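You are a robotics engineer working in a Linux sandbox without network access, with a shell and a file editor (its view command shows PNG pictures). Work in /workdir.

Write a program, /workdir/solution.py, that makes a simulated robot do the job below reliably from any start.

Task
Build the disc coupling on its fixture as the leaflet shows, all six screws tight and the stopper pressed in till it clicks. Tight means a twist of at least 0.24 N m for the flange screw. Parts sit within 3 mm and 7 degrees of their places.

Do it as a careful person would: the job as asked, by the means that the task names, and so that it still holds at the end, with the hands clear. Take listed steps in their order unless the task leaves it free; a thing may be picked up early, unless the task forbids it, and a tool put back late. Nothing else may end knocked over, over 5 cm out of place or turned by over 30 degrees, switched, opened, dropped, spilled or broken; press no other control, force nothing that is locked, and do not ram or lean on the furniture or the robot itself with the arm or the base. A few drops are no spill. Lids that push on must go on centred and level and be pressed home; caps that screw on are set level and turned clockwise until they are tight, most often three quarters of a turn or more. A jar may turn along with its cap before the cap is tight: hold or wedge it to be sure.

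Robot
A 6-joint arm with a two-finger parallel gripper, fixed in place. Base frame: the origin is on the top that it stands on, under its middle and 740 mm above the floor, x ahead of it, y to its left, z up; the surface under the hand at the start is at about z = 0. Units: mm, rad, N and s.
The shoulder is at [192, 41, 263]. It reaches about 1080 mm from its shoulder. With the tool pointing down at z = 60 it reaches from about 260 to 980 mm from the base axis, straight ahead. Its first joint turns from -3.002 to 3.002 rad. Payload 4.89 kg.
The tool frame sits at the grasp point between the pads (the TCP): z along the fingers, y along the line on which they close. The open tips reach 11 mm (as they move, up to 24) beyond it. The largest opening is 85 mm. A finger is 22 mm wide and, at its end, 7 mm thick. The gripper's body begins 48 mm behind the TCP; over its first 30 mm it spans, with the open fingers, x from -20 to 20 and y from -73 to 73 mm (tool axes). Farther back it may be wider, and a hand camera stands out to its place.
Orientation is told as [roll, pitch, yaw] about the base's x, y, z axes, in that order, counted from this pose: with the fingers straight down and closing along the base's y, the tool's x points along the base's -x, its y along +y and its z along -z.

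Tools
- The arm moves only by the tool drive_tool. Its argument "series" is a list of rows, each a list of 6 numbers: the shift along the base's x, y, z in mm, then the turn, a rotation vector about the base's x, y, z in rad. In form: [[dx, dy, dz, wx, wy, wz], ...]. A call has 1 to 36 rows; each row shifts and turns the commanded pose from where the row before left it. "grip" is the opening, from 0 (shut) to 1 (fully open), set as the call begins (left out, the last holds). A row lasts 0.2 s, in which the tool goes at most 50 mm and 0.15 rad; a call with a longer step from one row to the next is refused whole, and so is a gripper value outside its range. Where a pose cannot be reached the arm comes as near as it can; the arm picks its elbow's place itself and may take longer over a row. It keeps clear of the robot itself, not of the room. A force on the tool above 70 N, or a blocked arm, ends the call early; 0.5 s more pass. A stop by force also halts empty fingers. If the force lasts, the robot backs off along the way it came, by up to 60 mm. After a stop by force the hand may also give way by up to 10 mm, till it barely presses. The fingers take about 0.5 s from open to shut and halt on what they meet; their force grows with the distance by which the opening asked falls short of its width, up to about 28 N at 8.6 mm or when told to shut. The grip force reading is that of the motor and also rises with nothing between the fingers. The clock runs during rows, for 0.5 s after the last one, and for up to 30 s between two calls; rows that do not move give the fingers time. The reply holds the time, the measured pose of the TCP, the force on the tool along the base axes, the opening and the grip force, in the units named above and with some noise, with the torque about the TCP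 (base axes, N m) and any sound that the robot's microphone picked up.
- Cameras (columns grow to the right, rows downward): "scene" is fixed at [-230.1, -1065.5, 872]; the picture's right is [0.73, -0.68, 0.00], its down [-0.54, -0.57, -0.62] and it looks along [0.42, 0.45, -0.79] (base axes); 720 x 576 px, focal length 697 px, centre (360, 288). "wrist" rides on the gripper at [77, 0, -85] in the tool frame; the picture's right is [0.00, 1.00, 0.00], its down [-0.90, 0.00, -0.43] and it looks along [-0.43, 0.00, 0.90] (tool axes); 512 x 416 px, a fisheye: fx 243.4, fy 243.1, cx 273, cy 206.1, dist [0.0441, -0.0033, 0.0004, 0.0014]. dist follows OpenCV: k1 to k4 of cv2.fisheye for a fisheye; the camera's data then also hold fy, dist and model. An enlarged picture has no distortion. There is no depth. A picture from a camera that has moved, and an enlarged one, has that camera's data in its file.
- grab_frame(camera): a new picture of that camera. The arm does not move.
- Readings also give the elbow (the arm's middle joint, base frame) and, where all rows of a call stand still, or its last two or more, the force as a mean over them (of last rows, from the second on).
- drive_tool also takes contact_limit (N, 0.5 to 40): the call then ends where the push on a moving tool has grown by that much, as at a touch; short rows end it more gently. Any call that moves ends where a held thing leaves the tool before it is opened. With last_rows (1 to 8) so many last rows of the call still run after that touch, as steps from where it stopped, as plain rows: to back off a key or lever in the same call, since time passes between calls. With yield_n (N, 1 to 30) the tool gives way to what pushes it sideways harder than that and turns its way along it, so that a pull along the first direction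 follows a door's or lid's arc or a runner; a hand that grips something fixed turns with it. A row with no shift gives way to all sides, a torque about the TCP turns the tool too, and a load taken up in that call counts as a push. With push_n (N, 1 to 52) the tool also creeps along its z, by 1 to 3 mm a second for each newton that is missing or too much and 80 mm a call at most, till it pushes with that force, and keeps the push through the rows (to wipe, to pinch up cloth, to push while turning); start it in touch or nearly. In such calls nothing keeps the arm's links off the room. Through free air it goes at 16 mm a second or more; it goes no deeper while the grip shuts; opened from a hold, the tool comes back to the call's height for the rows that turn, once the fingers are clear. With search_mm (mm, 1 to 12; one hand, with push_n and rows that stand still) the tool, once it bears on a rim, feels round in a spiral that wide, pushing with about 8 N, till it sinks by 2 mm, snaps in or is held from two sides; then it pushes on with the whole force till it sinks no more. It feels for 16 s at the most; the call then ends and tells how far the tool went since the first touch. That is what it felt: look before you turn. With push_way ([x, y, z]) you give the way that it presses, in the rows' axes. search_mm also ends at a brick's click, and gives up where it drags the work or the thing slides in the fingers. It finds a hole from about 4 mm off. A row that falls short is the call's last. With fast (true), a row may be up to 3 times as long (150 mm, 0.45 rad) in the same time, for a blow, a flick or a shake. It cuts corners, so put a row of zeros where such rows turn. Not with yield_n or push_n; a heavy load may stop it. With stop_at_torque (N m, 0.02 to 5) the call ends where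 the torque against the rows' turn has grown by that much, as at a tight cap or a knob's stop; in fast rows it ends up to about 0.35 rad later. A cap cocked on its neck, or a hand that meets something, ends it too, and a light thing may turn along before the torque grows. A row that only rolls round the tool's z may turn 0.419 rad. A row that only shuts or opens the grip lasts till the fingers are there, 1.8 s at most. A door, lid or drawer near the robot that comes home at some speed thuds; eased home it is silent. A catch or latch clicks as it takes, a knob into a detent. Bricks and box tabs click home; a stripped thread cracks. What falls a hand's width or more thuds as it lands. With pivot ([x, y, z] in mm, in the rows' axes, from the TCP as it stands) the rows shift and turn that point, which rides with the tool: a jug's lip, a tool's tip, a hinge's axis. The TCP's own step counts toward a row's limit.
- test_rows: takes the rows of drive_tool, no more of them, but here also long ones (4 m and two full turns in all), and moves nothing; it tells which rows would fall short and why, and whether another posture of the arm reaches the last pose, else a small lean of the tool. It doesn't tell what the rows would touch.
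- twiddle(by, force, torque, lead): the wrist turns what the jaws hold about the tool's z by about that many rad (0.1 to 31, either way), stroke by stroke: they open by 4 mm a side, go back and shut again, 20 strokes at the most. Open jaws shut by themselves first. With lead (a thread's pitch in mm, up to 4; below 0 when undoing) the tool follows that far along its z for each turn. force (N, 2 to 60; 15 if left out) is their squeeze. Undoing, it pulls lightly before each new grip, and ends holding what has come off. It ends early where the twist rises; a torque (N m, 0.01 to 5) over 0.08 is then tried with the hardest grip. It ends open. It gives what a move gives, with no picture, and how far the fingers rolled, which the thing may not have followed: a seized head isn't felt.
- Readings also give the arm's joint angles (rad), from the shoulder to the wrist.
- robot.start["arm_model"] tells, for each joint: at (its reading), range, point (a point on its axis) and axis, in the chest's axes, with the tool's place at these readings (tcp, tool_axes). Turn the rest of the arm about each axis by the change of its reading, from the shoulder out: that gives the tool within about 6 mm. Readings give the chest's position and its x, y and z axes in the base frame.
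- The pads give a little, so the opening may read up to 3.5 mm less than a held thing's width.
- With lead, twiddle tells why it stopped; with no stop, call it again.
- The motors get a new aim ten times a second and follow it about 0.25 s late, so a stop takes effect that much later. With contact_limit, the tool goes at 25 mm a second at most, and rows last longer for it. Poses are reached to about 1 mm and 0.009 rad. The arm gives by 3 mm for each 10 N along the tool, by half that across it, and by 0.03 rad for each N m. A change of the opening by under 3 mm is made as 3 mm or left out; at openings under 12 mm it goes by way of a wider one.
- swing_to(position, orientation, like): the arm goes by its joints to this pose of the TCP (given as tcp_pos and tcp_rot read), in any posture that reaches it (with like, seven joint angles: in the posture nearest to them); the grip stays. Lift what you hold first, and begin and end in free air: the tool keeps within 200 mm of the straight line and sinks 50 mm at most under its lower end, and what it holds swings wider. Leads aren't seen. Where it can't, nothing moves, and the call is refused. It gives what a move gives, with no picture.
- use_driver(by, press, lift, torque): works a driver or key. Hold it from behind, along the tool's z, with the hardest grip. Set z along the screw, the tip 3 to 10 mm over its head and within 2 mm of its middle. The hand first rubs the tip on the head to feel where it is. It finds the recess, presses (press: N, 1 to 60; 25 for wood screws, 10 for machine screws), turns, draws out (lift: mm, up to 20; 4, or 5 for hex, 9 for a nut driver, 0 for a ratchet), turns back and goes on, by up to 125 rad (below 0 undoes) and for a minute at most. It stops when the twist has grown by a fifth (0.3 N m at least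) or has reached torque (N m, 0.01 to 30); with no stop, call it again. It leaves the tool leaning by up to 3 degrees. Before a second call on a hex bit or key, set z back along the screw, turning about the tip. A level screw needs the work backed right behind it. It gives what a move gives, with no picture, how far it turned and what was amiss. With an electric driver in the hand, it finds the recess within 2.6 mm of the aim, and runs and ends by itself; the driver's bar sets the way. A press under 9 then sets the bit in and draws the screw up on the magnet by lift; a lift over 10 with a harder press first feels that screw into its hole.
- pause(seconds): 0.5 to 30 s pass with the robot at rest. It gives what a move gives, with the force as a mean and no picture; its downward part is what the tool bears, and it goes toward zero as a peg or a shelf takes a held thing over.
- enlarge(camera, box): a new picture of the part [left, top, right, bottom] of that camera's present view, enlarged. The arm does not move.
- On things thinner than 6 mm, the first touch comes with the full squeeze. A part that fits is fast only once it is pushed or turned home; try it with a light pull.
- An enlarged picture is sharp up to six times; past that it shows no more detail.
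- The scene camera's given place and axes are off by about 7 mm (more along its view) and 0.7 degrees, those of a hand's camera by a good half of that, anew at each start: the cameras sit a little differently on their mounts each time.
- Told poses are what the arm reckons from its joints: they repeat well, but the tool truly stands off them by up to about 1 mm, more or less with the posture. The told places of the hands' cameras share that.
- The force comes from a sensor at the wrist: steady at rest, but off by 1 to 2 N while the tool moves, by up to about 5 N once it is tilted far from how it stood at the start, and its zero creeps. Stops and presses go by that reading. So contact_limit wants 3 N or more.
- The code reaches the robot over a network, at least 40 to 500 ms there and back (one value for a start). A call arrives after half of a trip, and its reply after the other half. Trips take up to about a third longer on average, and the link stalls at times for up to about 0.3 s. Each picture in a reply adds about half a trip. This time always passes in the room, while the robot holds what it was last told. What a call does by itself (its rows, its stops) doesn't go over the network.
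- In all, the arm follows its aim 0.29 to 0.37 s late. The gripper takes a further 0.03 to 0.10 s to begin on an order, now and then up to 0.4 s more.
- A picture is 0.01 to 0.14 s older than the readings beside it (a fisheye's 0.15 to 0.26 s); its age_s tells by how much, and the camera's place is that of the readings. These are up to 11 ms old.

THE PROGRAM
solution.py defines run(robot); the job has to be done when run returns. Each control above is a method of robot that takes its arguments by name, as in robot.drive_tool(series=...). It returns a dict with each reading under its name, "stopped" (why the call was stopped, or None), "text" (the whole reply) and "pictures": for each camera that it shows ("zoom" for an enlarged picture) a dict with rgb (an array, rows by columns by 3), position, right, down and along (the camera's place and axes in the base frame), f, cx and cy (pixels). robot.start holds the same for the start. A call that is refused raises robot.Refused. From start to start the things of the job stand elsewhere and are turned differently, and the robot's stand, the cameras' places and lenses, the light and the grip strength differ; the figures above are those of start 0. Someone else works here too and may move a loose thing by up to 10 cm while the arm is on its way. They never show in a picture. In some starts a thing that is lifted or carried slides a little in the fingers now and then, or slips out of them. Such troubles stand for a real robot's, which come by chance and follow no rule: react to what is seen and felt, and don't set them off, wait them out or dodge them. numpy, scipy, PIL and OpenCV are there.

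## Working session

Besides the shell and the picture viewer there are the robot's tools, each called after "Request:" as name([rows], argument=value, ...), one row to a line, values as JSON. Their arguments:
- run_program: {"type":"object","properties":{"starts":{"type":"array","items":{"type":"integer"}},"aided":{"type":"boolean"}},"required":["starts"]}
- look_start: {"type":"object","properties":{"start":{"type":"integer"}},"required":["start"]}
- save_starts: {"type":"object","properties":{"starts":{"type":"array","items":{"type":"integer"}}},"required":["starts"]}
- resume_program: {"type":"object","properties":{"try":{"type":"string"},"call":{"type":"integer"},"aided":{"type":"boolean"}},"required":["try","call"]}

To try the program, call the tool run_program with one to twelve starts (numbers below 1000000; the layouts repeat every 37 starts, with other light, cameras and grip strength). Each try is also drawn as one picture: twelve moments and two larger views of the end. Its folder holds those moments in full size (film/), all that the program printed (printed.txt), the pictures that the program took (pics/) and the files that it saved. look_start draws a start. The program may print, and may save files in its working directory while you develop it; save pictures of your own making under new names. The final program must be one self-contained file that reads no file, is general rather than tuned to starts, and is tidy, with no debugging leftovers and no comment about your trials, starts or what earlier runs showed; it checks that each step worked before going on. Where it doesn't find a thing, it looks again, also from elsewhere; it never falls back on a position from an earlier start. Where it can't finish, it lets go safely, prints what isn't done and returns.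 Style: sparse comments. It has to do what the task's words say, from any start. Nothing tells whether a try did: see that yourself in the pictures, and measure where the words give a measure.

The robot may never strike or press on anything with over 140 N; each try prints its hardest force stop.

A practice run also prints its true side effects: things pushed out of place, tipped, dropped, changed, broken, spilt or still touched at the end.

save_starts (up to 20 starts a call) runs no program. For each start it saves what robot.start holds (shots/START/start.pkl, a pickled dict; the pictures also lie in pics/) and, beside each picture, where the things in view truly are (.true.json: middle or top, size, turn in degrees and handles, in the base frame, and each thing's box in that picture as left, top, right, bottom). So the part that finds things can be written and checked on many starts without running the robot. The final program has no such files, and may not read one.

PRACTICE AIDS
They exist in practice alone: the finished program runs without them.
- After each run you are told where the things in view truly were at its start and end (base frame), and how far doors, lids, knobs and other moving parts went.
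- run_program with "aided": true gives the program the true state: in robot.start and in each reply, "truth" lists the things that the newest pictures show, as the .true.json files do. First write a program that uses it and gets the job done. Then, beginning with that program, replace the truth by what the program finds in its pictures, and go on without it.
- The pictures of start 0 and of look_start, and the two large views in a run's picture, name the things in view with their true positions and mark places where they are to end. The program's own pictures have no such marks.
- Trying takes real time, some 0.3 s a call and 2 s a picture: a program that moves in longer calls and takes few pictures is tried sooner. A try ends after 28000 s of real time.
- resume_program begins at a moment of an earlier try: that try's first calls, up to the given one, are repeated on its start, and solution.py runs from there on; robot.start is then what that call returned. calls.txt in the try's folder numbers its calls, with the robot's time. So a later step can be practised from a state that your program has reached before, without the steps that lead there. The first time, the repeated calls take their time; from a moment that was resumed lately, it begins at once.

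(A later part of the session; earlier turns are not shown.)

```bash
cd /workdir; cat src/a_geom.py src/b_shapes.py src/c_vision.py
```

```text
from collections import namedtuple
from contextlib import suppress
from functools import cached_property, lru_cache

import cv2
import numpy as np
from scipy import ndimage
from scipy.spatial.transform import Rotation

UP = np.array([0.0, 0.0, 1.0])
TAU = 2 * np.pi
UNSEEN, MAT, GREY, DARK, WARM, BLUE, RED = range(7)


# ---------------------------------------------------------------- geometry

def unit(v):
    v = np.asarray(v, float)
    return v / np.maximum(np.linalg.norm(v, axis=-1, keepdims=True), 1e-12)


def norm(v):
    return float(np.linalg.norm(v))


def wrap(a, period=TAU):
    return (a + period / 2) % period - period / 2


def heading(a):
    return np.array([np.cos(a), np.sin(a), 0.0])


def azimuth(v):
    return float(np.arctan2(v[1], v[0]))


def angle(a, b):
    return float(np.arccos(np.clip(unit(a) @ unit(b), -1, 1)))


def turn(w):
    return cv2.Rodrigues(np.asarray(w, float).reshape(3, 1))[0]


def turn_of(R):
    return Rotation.from_matrix(R).as_rotvec()


def swing(a, b):
    """The shortest rotation that takes direction a to direction b."""
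    axis = np.cross(a, b)
    if norm(axis) < 1e-9:
        axis = np.cross(a, [0.6, 0.8, 0.0])
    return turn(unit(axis) * angle(a, b))


def frame(t, R=None):
    T = np.eye(4)
    T[:3, 3] = t
    if R is not None:
        T[:3, :3] = R
    return T


def flat(x, y, z=0.0, yaw=0.0):
    return frame([x, y, z], turn(UP * yaw))


def inv(T):
    return frame(-T[:3, :3].T @ T[:3, 3], T[:3, :3].T)


def carry(T, P):
    return np.asarray(P, float) @ T[:3, :3].T + T[:3, 3]


def shifted(T, d):
    return frame(T[:3, 3] + d, T[:3, :3])


def nudged(T, d):
    return frame(T[:3, 3] + d[:3], turn(d[3:]) @ T[:3, :3])


def gap(A, B):
    """The shift and turn from pose A to pose B."""
    return np.r_[B[:3, 3] - A[:3, 3], turn_of(B[:3, :3] @ A[:3, :3].T)]


def yaw_of(T):
    return azimuth(T[:3, 0])


def tilt_of(T):
    return angle(T[:3, 2], UP)


# ---------------------------------------------------------------- shapes

def ring(r, z, n=16):
    return np.array([r * heading(k * TAU / n) + z * UP for k in range(n)])


def circle(r, c=(0.0, 0.0)):
    return lambda x, y: np.hypot(x - c[0], y - c[1]) - r


def rectangle(hx, hy, c=(0.0, 0.0)):
    def dist(x, y):
        a, b = np.abs(x - c[0]) - hx, np.abs(y - c[1]) - hy
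        return np.hypot(np.maximum(a, 0), np.maximum(b, 0)) + np.minimum(np.maximum(a, b), 0)
    return dist


def pierced(outer, holes):
    return lambda x, y: np.maximum(outer(x, y), -np.min([h(x, y) for h in holes], axis=0))


def box_corners(lo, hi):
    return np.stack(np.meshgrid(*zip(lo, hi)), -1).reshape(-1, 3)


def silhouette(centres, r, eye, step):
    """The outline of the hull of some balls: points, their directions and their weights."""
    along = unit(centres.mean(0) - eye)
    out = ring(1, 0, 48) @ swing(UP, along).T
    a, b = out @ (centres - eye).T, (centres - eye) @ along
    spread = np.arctan2(a, b) + np.arcsin(np.minimum(r / np.hypot(a, b), 1))
    widest = spread.max(1, keepdims=True)
    P = centres[spread.argmax(1)] + r * (out * np.cos(widest) - along * np.sin(widest))
    sides = np.roll(P, -1, 0) - P
    ends = np.cumsum(np.linalg.norm(sides, axis=1))
    s = np.arange(step / 2, ends[-1], step)
    k = np.searchsorted(ends, s)
    return (P + sides)[k] - unit(sides[k]) * (ends[k] - s)[:, None], unit(sides[k]), np.ones(len(s))


class Shape:
    """Prisms for contact and hiding, and the edges that show in a picture."""

    def __init__(self, step=1.5):
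        self.step = step
        self.prisms, self.walls, self.cushions = [], [], []
        self.edges = np.zeros((0, 11))

    def mark(self, points, colour):
        self.marks, self.colour = points, colour

    def prism(self, outline, z0, z1, half, c=(0.0, 0.0)):
        lo = np.array([c[0] - half[0], c[1] - half[1], z0])
        hi = np.array([c[0] + half[0], c[1] + half[1], z1])
        self.prisms.append((outline, lo, hi))

    def rod(self, r, z0, z1, c=(0.0, 0.0), bore=0.0):
        outline = pierced(circle(r, c), [circle(bore, c)]) if bore else circle(r, c)
        self.prism(outline, z0, z1, (r, r), c)

    def edge(self, P, side, face, fillet=0.0, weight=1.0):
        """Points where two faces meet; a fillet below 0 marks a border of colour."""
        P = np.atleast_2d(P)
        columns = [P] + [np.broadcast_to(v, P.shape) for v in (side, face)]
        self.edges = np.vstack([self.edges, np.column_stack(columns + [[fillet] * len(P), [weight] * len(P)])])

    def line(self, a, b, side, face, fillet=0.0, weight=1.0):
        n = max(3, int(norm(np.subtract(a, b)) / self.step))
        self.edge(np.linspace(a, b, 2 * n + 1)[1::2], side, face, fillet, weight)

    def rim(self, r, z, c=(0.0, 0.0), face=1, fillet=0.0, weight=1.0, arc=(0.0, TAU)):
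        """A round edge; r below 0 is the rim of a hole."""
        n = max(4, int((arc[1] - arc[0]) * max(abs(r) / self.step, 5)))
        a = np.linspace(*arc, 2 * n + 1)[1::2]
        out = np.column_stack([np.cos(a), np.sin(a), 0 * a])
        self.edge(out * abs(r) + [c[0], c[1], z], out * np.sign(r), face * UP, fillet, weight)

    def wall(self, r, z0, z1, c=(0.0, 0.0)):
        self.walls.append((r, np.linspace(z0, z1, max(3, int((z1 - z0) / self.step))), c))

    def block(self, hx, hy, z0, z1, fillet=0.0, c=(0.0, 0.0)):
        self.prism(rectangle(hx, hy, c), z0, z1, (hx, hy), c)
        for k in range(4):
            out, along = heading(k * TAU / 4), heading((k + 1) * TAU / 4)
            mid = out * [hx, hy, 0] + [c[0], c[1], 0]
            half = along * [hx, hy, 0]
            short = half - along * (fillet + 0.5)
            self.line(mid - short + UP * z1, mid + short + UP * z1, out, UP, fillet)
            self.line(mid - short + UP * z0, mid + short + UP * z0, out, -UP, fillet, 1.0 if z0 else 0.3)
            self.line(mid + half + UP * (z0 + fillet), mid + half + UP * (z1 - fillet), out, along, fillet)

    def cushion(self, half, r, z):
        """A box round the z axis with all its edges rounded."""
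        for k in range(3):
            h = np.array(half) - 0.45 * r * (np.arange(3) != k)
            self.prism(rectangle(*h[:2]), z - h[2], z + h[2], h[:2])
        self.cushions.append((box_corners(r - np.array(half), np.array(half) - r) + UP * z, r))

    def close(self):
        self.lo = np.min([p[1] for p in self.prisms], axis=0)
        self.hi = np.max([p[2] for p in self.prisms], axis=0)
        self.middle, self.radius = (self.lo + self.hi) / 2, norm(self.hi - self.lo) / 2
        return self

    def distance(self, P):
        best = np.full(P.shape[:-1], np.inf)
        for outline, lo, hi in self.prisms:
            a = outline(P[..., 0], P[..., 1])
            b = np.maximum(lo[2] - P[..., 2], P[..., 2] - hi[2])
            d = np.hypot(np.maximum(a, 0), np.maximum(b, 0)) + np.minimum(np.maximum(a, b), 0)
            best = np.minimum(best, d)
        return best

    def hides(self, P, eye, grow):
        hidden = np.zeros(len(P), bool)
        ray = eye - P
        ray[np.abs(ray) < 1e-9] = 1e-9
        for outline, lo, hi in self.prisms:
            a, b = (lo - grow - P) / ray, (hi + grow - P) / ray
            t0 = np.maximum(np.minimum(a, b).max(1), 0)
            t1 = np.minimum(np.maximum(a, b).min(1), 1)
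            k = np.flatnonzero((t1 > t0) & ~hidden)
            if len(k):
                t = t0[k, None] + (t1 - t0)[k, None] * np.linspace(0, 1, 14)
                Q = P[k, None] + t[..., None] * ray[k, None]
                hidden[k] = (outline(Q[..., 0], Q[..., 1]) < grow).any(1)
        return hidden

    def outline(self, eye):
        """Edge points, their directions and their weights as seen from eye."""
        P, side, face = self.edges[:, :3], self.edges[:, 3:6], self.edges[:, 6:9]
        fillet, weight = self.edges[:, 9], self.edges[:, 10]
        to_eye = unit(eye - P)
        s, f = (side * to_eye).sum(1), (face * to_eye).sum(1)
        crease = (s > 0) & (f > 0)
        bulge = np.where(crease[:, None], unit(side + face),
                         unit(side * np.abs(f)[:, None] + face * np.abs(s)[:, None]))
        inset = np.maximum(fillet, 0)[:, None] * (bulge - side - face)
        weight = np.where(fillet < 0, weight * (f > 0.15),
                          weight * np.where(crease, 0.35, 1.0) * (np.maximum(s, f) > 0.03))
        P, way, weight = [P], [np.cross(side, face)], [weight]
        for r, zs, c in self.walls:
            d = eye[:2] - c
            for sign in (-1, 1):
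                a = azimuth(d) + sign * np.arccos(min(r / max(norm(d), 1e-6), 1))
                P.append(heading(a) * r + [c[0], c[1], 0] + zs[:, None] * UP)
                way.append(np.tile(UP, (len(zs), 1)))
                weight.append(np.full(len(zs), min(1.0, max(0.0, 3 * (norm(d) - 2 * r) / norm(eye)))))
        P, way, weight = np.vstack(P), np.vstack(way), np.concatenate(weight)
        seen = weight > 0
        seen[seen] = ~self.hides(P[seen] + 0.8 * unit(eye - P[seen]), eye, -0.3)
        P[:len(inset)] += inset
        found = [(P[seen], way[seen], weight[seen])] + [silhouette(*c, eye, self.step) for c in self.cushions]
        return [np.concatenate(part) for part in zip(*found)]


# ---------------------------------------------------------------- the kit

BOLT_CIRCLE = 35.0
SHANK = 27.3
HEAD_TOP = 8.0
KEY_GRIP = 98.6


def bolt(k):
    """Place of hole k of six; the even ones are in line with the fixture's pin."""
    return BOLT_CIRCLE * heading(k * TAU / 6)


def hub_shape(flange, tapped):
    """Notches at the even places, holes at the odd ones."""
    s, holes = Shape(1.5), []
    s.mark(ring(23, flange), GREY if tapped else BLUE)
    for k in range(3):
        a = k * TAU / 3
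        out, across, c = heading(a), heading(a + TAU / 4), bolt(2 * k + 1)[:2]
        s.rim(-6.55, flange, c, fillet=0.3)
        if tapped:
            s.rim(-4.5, flange - 3.8, c, fillet=0.3, weight=0.5)
        else:
            s.rim(-6.6, 0, c, face=-1, weight=0.3)
        for z, face, weight in ((flange, 1, 1.0), (0, -1, 0.3)):
            s.rim(46, z, (0, 0), face, 0.5, weight, (a + 0.3, a + TAU / 3 - 0.3))
            s.rim(-10.05, z, out[:2] * 37, face, 0.5, weight, (a + TAU / 4, a + 3 * TAU / 4))
            for side in (-across, across):
                s.line(out * 37.5 + side * 10.1 + UP * z, out * 41.5 + side * 10.2 + UP * z,
                       -side, face * UP, 0.5, weight)
        holes += [circle(6.5, c), circle(10, out[:2] * 37), circle(10.3, out[:2] * 43)]
    s.prism(pierced(circle(46), holes), 0, flange, (46, 46))
    s.rod(18, flange, 32, bore=11)
    s.rim(18.05, 32, fillet=1.3)
    s.rim(-11, 32, fillet=1.3)
    s.wall(18.05, flange + 1, 30.5)
    return s.close()


def disc_shape():
    """Brass nuts at the even places, plain holes at the odd ones."""
    s, holes, half = Shape(1.5), [circle(20.9)], 41.4
    s.mark(np.vstack([ring(7.6, 12.2) + bolt(k) for k in (0, 2, 4)]), WARM)
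    for k in range(6):
        a = k * TAU / 6
        out, across, c = heading(a + TAU / 12), heading(a + TAU / 3), bolt(k)[:2]
        for z, face in ((12, 1), (8.5, -1)):
            s.line(out * half - across * 17 + UP * z, out * half + across * 17 + UP * z, out, face * UP, 0.3)
            s.rim(11.75, z, heading(a)[:2] * 34.2, face, 0.3, arc=(a - 0.5, a + 0.5))
            if k % 2:
                s.rim(-6.55, z, c, face, 0.3)
        if k % 2:
            holes.append(circle(6.5, c))
        else:
            s.rim(8.95, 12.2, c, fillet=-1)
            s.rim(-6.4, 12.2, c, fillet=0.3)
            s.rod(9, 0, 12, c)
            s.wall(9, 1, 7.5, c)
    s.rim(-20.9, 12, fillet=0.3)
    s.rim(-20.9, 8.5, face=-1, fillet=0.3)

    def hexagon(x, y):
        across_flats = np.maximum(np.abs(y), np.abs(x) * 0.866 + np.abs(y) * 0.5)
        return np.maximum(across_flats - half, np.hypot(x, y) - 46)
    s.prism(pierced(hexagon, holes), 8.5, 12, (46, 46))
    return s.close()


def bush_shape():
    s = Shape(0.8)
    s.mark(ring(7.8, 13), GREY)
    s.rod(9.5, 3, 13)
    s.rod(6.15, 0, 16, bore=4)
    s.wall(9.53, 3.5, 12.5)
    for face, shoulder, end in ((1, 13, 16), (-1, 3, 0)):
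        s.rim(9.53, shoulder, face=face, fillet=0.4)
        s.rim(6.15, end, face=face, fillet=0.8, weight=0.7)
        s.rim(-4.0, end, face=face, fillet=0.5)
    return s.close()


def stopper_shape():
    s = Shape(0.8)
    s.mark(np.vstack([ring(r, z) for r in (2, 5, 8) for z in (0, 18)]), WARM)
    s.rod(13, 8, 18)
    s.rod(9.9, 0, 8)
    s.rim(13, 18, fillet=1.5)
    s.rim(13, 8, face=-1, fillet=0.4)
    s.rim(9.9, 0, face=-1, fillet=1.5)
    s.wall(13, 8.5, 16)
    s.wall(9.9, 2, 8)
    return s.close()


def screw_shape():
    """The origin is under the flange, z towards the head."""
    s = Shape(0.8)
    s.mark(np.vstack([ring(6.5, 4), ring(3.8, -8), ring(3.8, -22), ring(5.2, HEAD_TOP)]), DARK)
    s.rod(6.5, 1.5, HEAD_TOP)
    s.rod(9, 0, 1.5)
    s.rod(3.8, 1.3 - SHANK, 0)
    s.rod(2.7, -SHANK, 0)
    s.rim(6.47, HEAD_TOP, fillet=0.5, weight=0.7)
    s.rim(-3.3, HEAD_TOP, weight=0.3)
    s.rim(9.0, 1.5, fillet=0.3, weight=0.7)
    s.rim(9.0, 0, face=-1, fillet=0.3)
    s.rim(2.7, -SHANK, face=-1, fillet=0.3, weight=2.0)
    s.wall(6.47, 2, HEAD_TOP - 1)
    s.wall(3.7, 2 - SHANK, -0.5)
    return s.close()


def fixture_shape():
    """The origin is under the mandrel, x towards the brass pin."""
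    s = Shape(2.0)
    s.mark(ring(6.5, 34.2) + [38, 0, 0], WARM)
    s.block(51.9, 65.8, 0, 9, 1.0)
    s.rod(25, 9, 20)
    s.rim(24.95, 20, fillet=0.3)
    s.wall(24.95, 10, 19)
    for r, top, c in ((10.0, 47, (0.0, 0.0)), (9.3, 34, (38.0, 0.0))):
        s.rod(r, 9, top - 4, c)
        s.rod(r - 3, 9, top, c)
        s.wall(r, 21, top - 6, c)
        s.rim(r, top, c, fillet=8.0, weight=0.3)
    for c in ((41, 55), (41, -55), (-41, 55), (-41, -55)):
        s.rod(6, 9, 14, c)
        s.rim(5.3, 14, c, fillet=-1, weight=0.3)
    return s.close()


RACK_HOLES = [np.array([x, y, 23.3]) for x in (-24.0, 24.0) for y in (-48.0, 0.0, 48.0)]
HOLDER_HOLE = np.array([0.0, 0.0, 41.5])
KEY_REST = 5.0


def rack_shape():
    s = Shape(2.0)
    s.mark(ring(35, RACK_HOLES[0][2]), WARM)
    s.block(44, 68, 0, RACK_HOLES[0][2], 0.3)
    for hole in RACK_HOLES:
        s.rim(-4.15, hole[2], hole[:2], fillet=0.3)
    return s.close()


def holder_shape():
    s = Shape(2.0)
    s.mark(ring(24, HOLDER_HOLE[2]), GREY)
    s.block(30, 30, 0, HOLDER_HOLE[2], 0.3)
    s.rim(-4.25, HOLDER_HOLE[2], fillet=0.3)
    return s.close()


def key_shape():
    """The origin is at the tip, x along the handle."""
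    s = Shape(1.5)
    s.mark(ring(1, KEY_GRIP) * [33, 3, 1], RED)
    s.cushion((36.05, 7.9, 9.9), 5.15, KEY_GRIP)
    s.rod(2.95, 0, KEY_GRIP - 9)
    s.rod(5.0, 76.5, KEY_GRIP - 9)
    s.wall(2.95, 1, 75)
    s.rim(4.5, 76.5, face=-1, weight=0.5)
    corners = ring(3.4, 0, 6)
    for a, b in zip(corners, np.roll(corners, 1, 0)):
        s.line(a, b, unit(a + b), -UP, weight=3.0)
    return s.close()


< truncated 93 characters >pe(),
          'bush': bush_shape(), 'stopper': stopper_shape(), 'screw': screw_shape(),
          'fixture': fixture_shape(), 'rack': rack_shape(), 'holder': holder_shape(), 'key': key_shape()}
WIDE = ('thick hub', 'disc', 'thin hub')


class Thing:
    def __init__(self, kind, T, shape=None):
        self.kind, self.T, self.shape = kind, T, shape or SHAPES[kind]

    @property
    def middle(self):
        return carry(self.T, self.shape.middle)

    @property
    def corners(self):
        return carry(self.T, box_corners(self.shape.lo, self.shape.hi))

    def distance(self, P):
        return self.shape.distance(carry(inv(self.T), P))


# ---------------------------------------------------------------- the hand

MOUNT = frame([76.9, -0.1, -84.8], turn([-0.34895, -0.34957, 1.54337]))
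PAD_END = 3.5


def tip_reach(width):
    """How far the finger tips stand beyond the TCP."""
    return PAD_END + np.interp(width, [0, 10, 21, 32, 42, 53, 64, 75, 85.1],
                               [20.4, 20.75, 20.6, 19.85, 18.7, 16.85, 14.4, 11.2, 7.5])


def finger_boxes(width, knuckle=22):
    """Boxes in the tool's frame, each with the room that it is to keep round it."""
    tip, half = tip_reach(width), width / 2
    boxes = [([-11, half, tip - 14], [11, half + 6.6, tip], 0.8),
             ([-11, half, tip - 37.5], [11, half + 6.6, tip - 14], 1.5),
             ([-8, half + 6, tip - 45], [8, half + 13.5, tip - 9], 1.5),
             ([-19.5, half, tip - 62], [19.5, half + 20, tip - 36], 3.0),
             ([-19.5, max(half - knuckle, 0), -85], [19.5, 45 + 0.66 * half, tip - 55], 5.0)]
    mirrored = [([lo[0], -hi[1], lo[2]], [hi[0], -lo[1], hi[2]], room) for lo, hi, room in boxes]
    return boxes + mirrored + [([-20, -45, -95], [20, 45, -48], 5.0)]


@lru_cache(64)
def hand_shape(width):
    s = Shape()
    for lo, hi, _ in finger_boxes(width, 0)[:-1]:
        half, c = np.subtract(hi, lo)[:2] / 2, np.add(hi, lo)[:2] / 2
        s.prism(rectangle(*half, c), lo[2], hi[2], half, c)
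    return s.close()


@lru_cache(64)
def hand_cloud(width):
    """Points on the hand and its cameras, and the room that each is to keep."""
    points, rooms = [np.arange(-205, -85, 20.0)[:, None] * UP], [np.full(6, 52.0)]
    cameras = [([36, -16, -125], [100, 16, -78], 7.0), ([-62, -16, -128], [-36, 16, -74], 7.0)]
    for lo, hi, room in finger_boxes(width) + cameras:
        lines = [np.linspace(a, b, 2 + int((b - a) / (2.2 + 2.2 * room))) for a, b in zip(lo, hi)]
        P = np.stack(np.meshgrid(*lines), -1).reshape(-1, 3)
        points.append(P[(np.isclose(P, lo) | np.isclose(P, hi)).any(1)])
        rooms.append(np.full(len(points[-1]), room))
    return np.vstack(points), np.concatenate(rooms)


def pad_shape(width):
    """The borders of the pads' pale sides."""
    s, end, out = Shape(1.0), tip_reach(width) - PAD_END, np.array([1.0, 0.0, 0.0])
    for side in (-1, 1):
        inner, outer = side * (width / 2 + 1.6), side * (width / 2 + 6.6)
        for y in (inner, outer):
            s.line([11, y, end - 31], [11, y, end - 2], [0, 1, 0], out, -1)
        for z, weight in ((end - 34.1, 3.0), (end, 0.5)):
            s.line([11, inner + side, z], [11, outer - side, z], UP, out, -1, weight)
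    s.prism(rectangle(1, 1), end - 34, end, (1, width / 2 + 7))
    return s.close()


# ---------------------------------------------------------------- pictures and model fitting

# How far, in pixels, each round of a fit looks for an edge.
FAR, CLOSE = (5, 4, 3, 2, 2, 1.5, 1.5), (8, 6, 5, 4, 3, 2, 2, 1.5, 1.5)


class View:
    """An enlarged wrist picture; mount is where the camera truly sits on the tool."""

    def __init__(self, picture, mount, width):
        self.rgb = np.ascontiguousarray(picture['rgb'][..., :3], np.uint8)
        self.size = np.array(self.rgb.shape[1::-1])
        self.f = float(picture['f'])
        self.centre = np.array([picture['cx'], picture['cy']], float)
        u, _, v = np.linalg.svd(np.column_stack([picture[k] for k in ('right', 'down', 'along')]))
        self.tool = frame(picture['position'], u @ v) @ inv(MOUNT)
        self.C, self.width = self.tool @ mount, width
        self.hand = Thing('hand', self.tool, hand_shape(width))
        self._maps, self._open = {}, 1.0

    @property
    def eye(self):
        return self.C[:3, 3]

    def project(self, P):
        q = (np.asarray(P, float) - self.eye) @ self.C[:3, :3]
        return q[..., :2] / np.maximum(q[..., 2:], 1e-3) * self.f + self.centre

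    def inside(self, uv, margin=0):
        return ((uv >= margin) & (uv <= self.size - 1 - margin)).all(-1)

    def scale(self, point):
        """Pixels to the millimetre at a point."""
        return self.f / np.maximum((point - self.eye) @ self.C[:3, 2], 1.0)

    def hidden(self, P, blockers):
        hidden = np.zeros(len(P), bool)
        lifted = P + 0.8 * unit(self.eye - P)
        for thing in [*blockers, self.hand]:
            local = inv(thing.T)
            hidden |= thing.shape.hides(carry(local, lifted), carry(local, self.eye), 0.4 * (thing is self.hand))
        return hidden

    @cached_property
    def labels(self):
        """The colour class of each pixel, judged against the green mat."""
        L = np.log(cv2.GaussianBlur(self.rgb.astype(np.float32), (0, 0), 1.5) + 6)
        green, warm, value = L[..., 1] - (L[..., 0] + L[..., 2]) / 2, L[..., 0] - L[..., 2], L.mean(2)
        mat = (green > 0.11) & (green < 0.25) & (np.abs(warm) < 0.3)
        green0, warm0, value0 = (np.median(x[mat]) for x in (green, warm, value)) if mat.mean() > 0.03 \
            else (0.15, 0.0, np.median(value))
        return np.select([(green < -0.25) & (warm > 0.3), warm > warm0 + 0.5, warm < warm0 - 0.5, value < value0 - 0.9,
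                          (np.abs(green - green0) < 0.42 * green0) & (np.abs(warm - warm0) < 0.2)],
                         [RED, WARM, BLUE, DARK, MAT], GREY).astype(np.uint8)

    @cached_property
    def open_labels(self):
        """The labels without the part of the picture that the open fingers reach into."""
        v, u = np.mgrid[:self.size[1], :self.size[0]]
        a, b, c = MOUNT[:3, :3].T @ [1.0, 0.0, 0.66]
        return self.labels * (a * (u - self.centre[0]) + b * (v - self.centre[1]) + c * self.f > 0)

    def labels_at(self, P, blockers=()):
        uv = self.project(P)
        seen = self.inside(uv) & ~self.hidden(P, blockers)
        u, v = np.round(uv * seen[:, None]).astype(int).T
        return self.labels[v, u] * seen

    @cached_property
    def tone(self):
        """The picture with its darks stretched, so that edges count alike in light and shade."""
        return np.sqrt(cv2.GaussianBlur(self.rgb.astype(np.float32), (0, 0), 0.9) + 6) * 20

    def slopes(self):
        dx, dy = (cv2.Sobel(self.tone, cv2.CV_32F, *d, scale=0.125) for d in ((1, 0), (0, 1)))
        return [(a * b).sum(2) for a, b in ((dx, dx), (dx, dy), (dy, dy))]

    @cached_property
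    def grain(self):
        xx, _, yy = self.slopes()
        return max(2.0, 3.2 * float(np.sqrt(np.median(xx + yy))))

    def oriented(self, blur):
        """For eight directions, how near each pixel is to an edge that runs across it."""
        if blur not in self._maps:
            (xx, xy, yy), maps = self.slopes(), []
            for a in np.arange(8) * np.pi / 8:
                across = xx * float(np.cos(a) ** 2) + xy * float(np.sin(2 * a)) + yy * float(np.sin(a) ** 2)
                edge = cv2.blur(np.maximum(3 * across - 2 * (xx + yy), 0) / (xx + yy + self.grain ** 2), (3, 3))
                edge = cv2.dilate(edge * self._open, np.ones((2 * blur + 1,) * 2, np.uint8))
                maps.append((cv2.GaussianBlur(edge, (0, 0), 0.5 + 0.6 * blur) * 255).astype(np.uint8))
            self._maps[blur] = np.pad(np.stack(maps), ((0, 0), (1, 1), (1, 1)))
        return self._maps[blur]

    def pass_over(self, things):
        """Keeps the edges of these things out of all searches."""
        self._maps, self._open = {}, np.ones(self.rgb.shape[:2], np.float32)
        P, uv, normal, _ = traced(self, things, np.eye(4))
        for u, along, scale in zip(uv, normal[:, ::-1] * [-1, 1], self.scale(P)):
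            ends = [tuple(map(int, (u + side * scale * along).round())) for side in (-1, 1)]
            cv2.line(self._open, *ends, 0, int(3 + scale))

    def edge_offsets(self, uv, normal, sigma):
        """For each point, the offset to the likeliest edge along its normal, and that edge's strength."""
        reach = int(3 * sigma) + 3
        s = np.arange(-reach, reach + 1)
        along = normal[:, ::-1] * [-1, 1]
        Q = uv[:, None, None] + s[:, None, None] * normal[:, None, None] + \
            np.array([[-2.0], [0.0], [2.0]]) * along[:, None, None]
        profile = sample(self.tone, Q).mean(2)
        g = np.linalg.norm(profile[:, 2:] - profile[:, :-2], axis=2) / 2
        a, b, c = g[:, :-2], g[:, 1:-1], g[:, 2:]
        peak = (b > a) & (b >= c)
        offset = s[2:-2] + np.where(peak, 0.5 * (a - c) / np.minimum(a - 2 * b + c, -1e-6), 0)
        strength = peak * b ** 2 / (b ** 2 + (0.7 * self.grain) ** 2)
        liking = strength * np.sqrt(b / (b.max(1, keepdims=True) + 1e-6)) * np.exp(-0.5 * (offset / sigma) ** 2)
        best = np.arange(len(uv)), liking.argmax(1)
        return offset[best], strength[best]


def fisheye(q, dist):
    r = np.maximum(np.linalg.norm(q[..., :2], axis=-1, keepdims=True), 1e-9)
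    t = np.arctan2(r, q[..., 2:])
    return q[..., :2] / r * t * (1 + sum(k * t ** (2 * i + 2) for i, k in enumerate(dist)))


def sample(image, uv):
    flat_uv = np.asarray(uv, np.float32).reshape(-1, 2)
    rows = -(-len(flat_uv) // 1024) or 1
    grid = np.resize(flat_uv if len(flat_uv) else np.zeros((1, 2), np.float32), (rows, 1024, 2))
    out = cv2.remap(image, grid, None, cv2.INTER_LINEAR, borderMode=cv2.BORDER_REPLICATE)
    return out.reshape(rows * 1024, -1)[:len(flat_uv)].reshape(np.shape(uv)[:-1] + image.shape[2:])


def traced(view, shapes, T, blockers=()):
    """The visible edge points of things placed in frame T: world points, pixels, normals, weights."""
    found = []
    for thing in shapes:
        pose = T @ thing.T
        P, way, weight = thing.shape.outline(carry(inv(pose), view.eye))
        P, way = carry(pose, P), way @ pose[:3, :3].T
        uv = view.project(P)
        keep = view.inside(uv, 4)
        others = [Thing(o.kind, T @ o.T, o.shape) for o in shapes if o is not thing]
        keep[keep] = ~view.hidden(P[keep], others + list(blockers))
        along = unit(view.project(P[keep] + 0.1 * way[keep]) - uv[keep])
        found.append((P[keep], uv[keep], along[:, ::-1] * [-1, 1], weight[keep]))
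    return [np.concatenate(part) for part in zip(*found)]


def model(kind):
    return [Thing(kind, np.eye(4))]


def search(view, shapes, poses, reach, blockers=(), blur=2, keep=1, ways=np.eye(3)[:2]):
    """Slides each pose along two ways within reach (mm); gives the best as (score, pose)."""
    maps, found = view.oriented(blur), [(0.0, poses[0])]
    for T in poses:
        P, uv, normal, weight = traced(view, shapes, T, blockers)
        if len(P) < 12:
            continue
        middle = P.mean(0)
        every = max(1, len(P) // 160)
        P, uv, normal, weight = P[::every], uv[::every], normal[::every], weight[::every]
        step = 1.2 * blur / view.scale(middle)
        g = np.arange(-np.ceil(reach / step), np.ceil(reach / step) + 1) * step
        d = np.stack(np.meshgrid(g, g), -1).reshape(-1, 2)
        d = d[np.linalg.norm(d, axis=1) <= reach + step]
        slope = np.stack([view.project(P + e) - uv for e in ways])
        at = np.clip(uv + 1.5 + (d @ slope.reshape(2, -1)).reshape(len(d), -1, 2), 0, view.size + 1).astype(int)
        bins = np.round(np.arctan2(normal[:, 1], normal[:, 0]) * 8 / np.pi).astype(int) % 8
        score = maps[bins, at[..., 1], at[..., 0]] @ weight / (weight.sum() + 3) / 255
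        k = score.argmax()
        found.append((float(score[k]), shifted(T, d[k] @ ways)))
    return sorted(found, key=lambda f: -f[0])[:keep]


def measured(view, shapes, T, blockers, sigma):
    """Edge points, their pixels' slopes to a shift, and the offsets, strengths and weights of the edges found."""
    P, uv, normal, weight = traced(view, shapes, T, blockers)
    G = np.column_stack([((view.project(P + 0.01 * e) - uv) * normal).sum(1) / 0.01 for e in np.eye(3)])
    return (P, G, *view.edge_offsets(uv, normal, sigma), weight)


def solved(rows, prior, away, sigma):
    """One robust least-squares step, and the share of the outline that then lies on edges."""
    J, offset, strength, weight = (np.concatenate(part) for part in zip(*rows))
    d = np.zeros(len(away))
    for _ in range(4):
        w = weight * strength / (1 + ((offset - J @ d) / (0.6 * sigma)) ** 2) ** 2
        d = np.linalg.solve(J.T @ (J * w[:, None]) + prior, J.T @ (w * offset) - prior @ away)
    return d, float(weight @ (strength * (np.abs(offset - J @ d) < 2.0)) / (weight.sum() + 3))


def refine(views, shapes, T, loose, blockers=(), axes=np.eye(3), sigmas=CLOSE):
    """Fits the pose to the pictures' edges; loose is how far it may shift along and turn about the axes."""
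    anchor = T
    stiffness = np.kron(np.eye(2), axes.T) / np.maximum(loose, 1e-5)[:, None]
    score = 0.0
    for sigma in sigmas:
        rows = [(np.hstack([G, np.cross(P - T[:3, 3], G)]), *rest)
                for P, G, *rest in (measured(view, shapes, T, blockers, sigma) for view in views)]
        if sum(len(row[1]) for row in rows) < 12:
            return T, 0.0
        d, score = solved(rows, 6.0 * stiffness.T @ stiffness, gap(anchor, T), sigma)
        T = nudged(T, d)
    return T, score


def calibrated(mount, pad_views, sights, sigmas):
    """The camera's mount that best explains the finger pads and the (thing, views) pairs on the table."""
    loose = np.r_[[4.0] * 3, [0.008] * 3, [100.0, 100.0, 1.0] * len(sights)]
    for sigma in sigmas:
        pairs = [(view, -1, Thing('pads', view.tool, pad_shape(view.width))) for view in pad_views]
        pairs += [(view, k, thing) for k, (thing, views) in enumerate(sights) for view in views]
        rows = []
        for view, k, thing in pairs:
            view.C = view.tool @ mount
            P, G, offset, strength, weight = measured(view, [thing], np.eye(4), (), sigma)
            J, R = np.zeros((len(P), len(loose))), view.tool[:3, :3]
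            J[:, :6] = -np.hstack([G @ R, np.cross(P - view.eye, G) @ R])
            if k >= 0:
                J[:, 6 + 3 * k:9 + 3 * k] = np.column_stack([G[:, :2], np.cross(P - thing.T[:3, 3], G)[:, 2]])
            rows.append((J, offset, strength, weight))
        away = np.r_[gap(MOUNT, mount), np.zeros(len(loose) - 6)]
        d, score = solved(rows, np.diag(6.0 / loose ** 2), away, sigma)
        mount = nudged(mount, d[:6])
        for (thing, _), (x, y, yaw) in zip(sights, d[6:].reshape(-1, 3)):
            thing.T = nudged(thing.T, np.array([x, y, 0, 0, 0, yaw]))
    return mount, score
```

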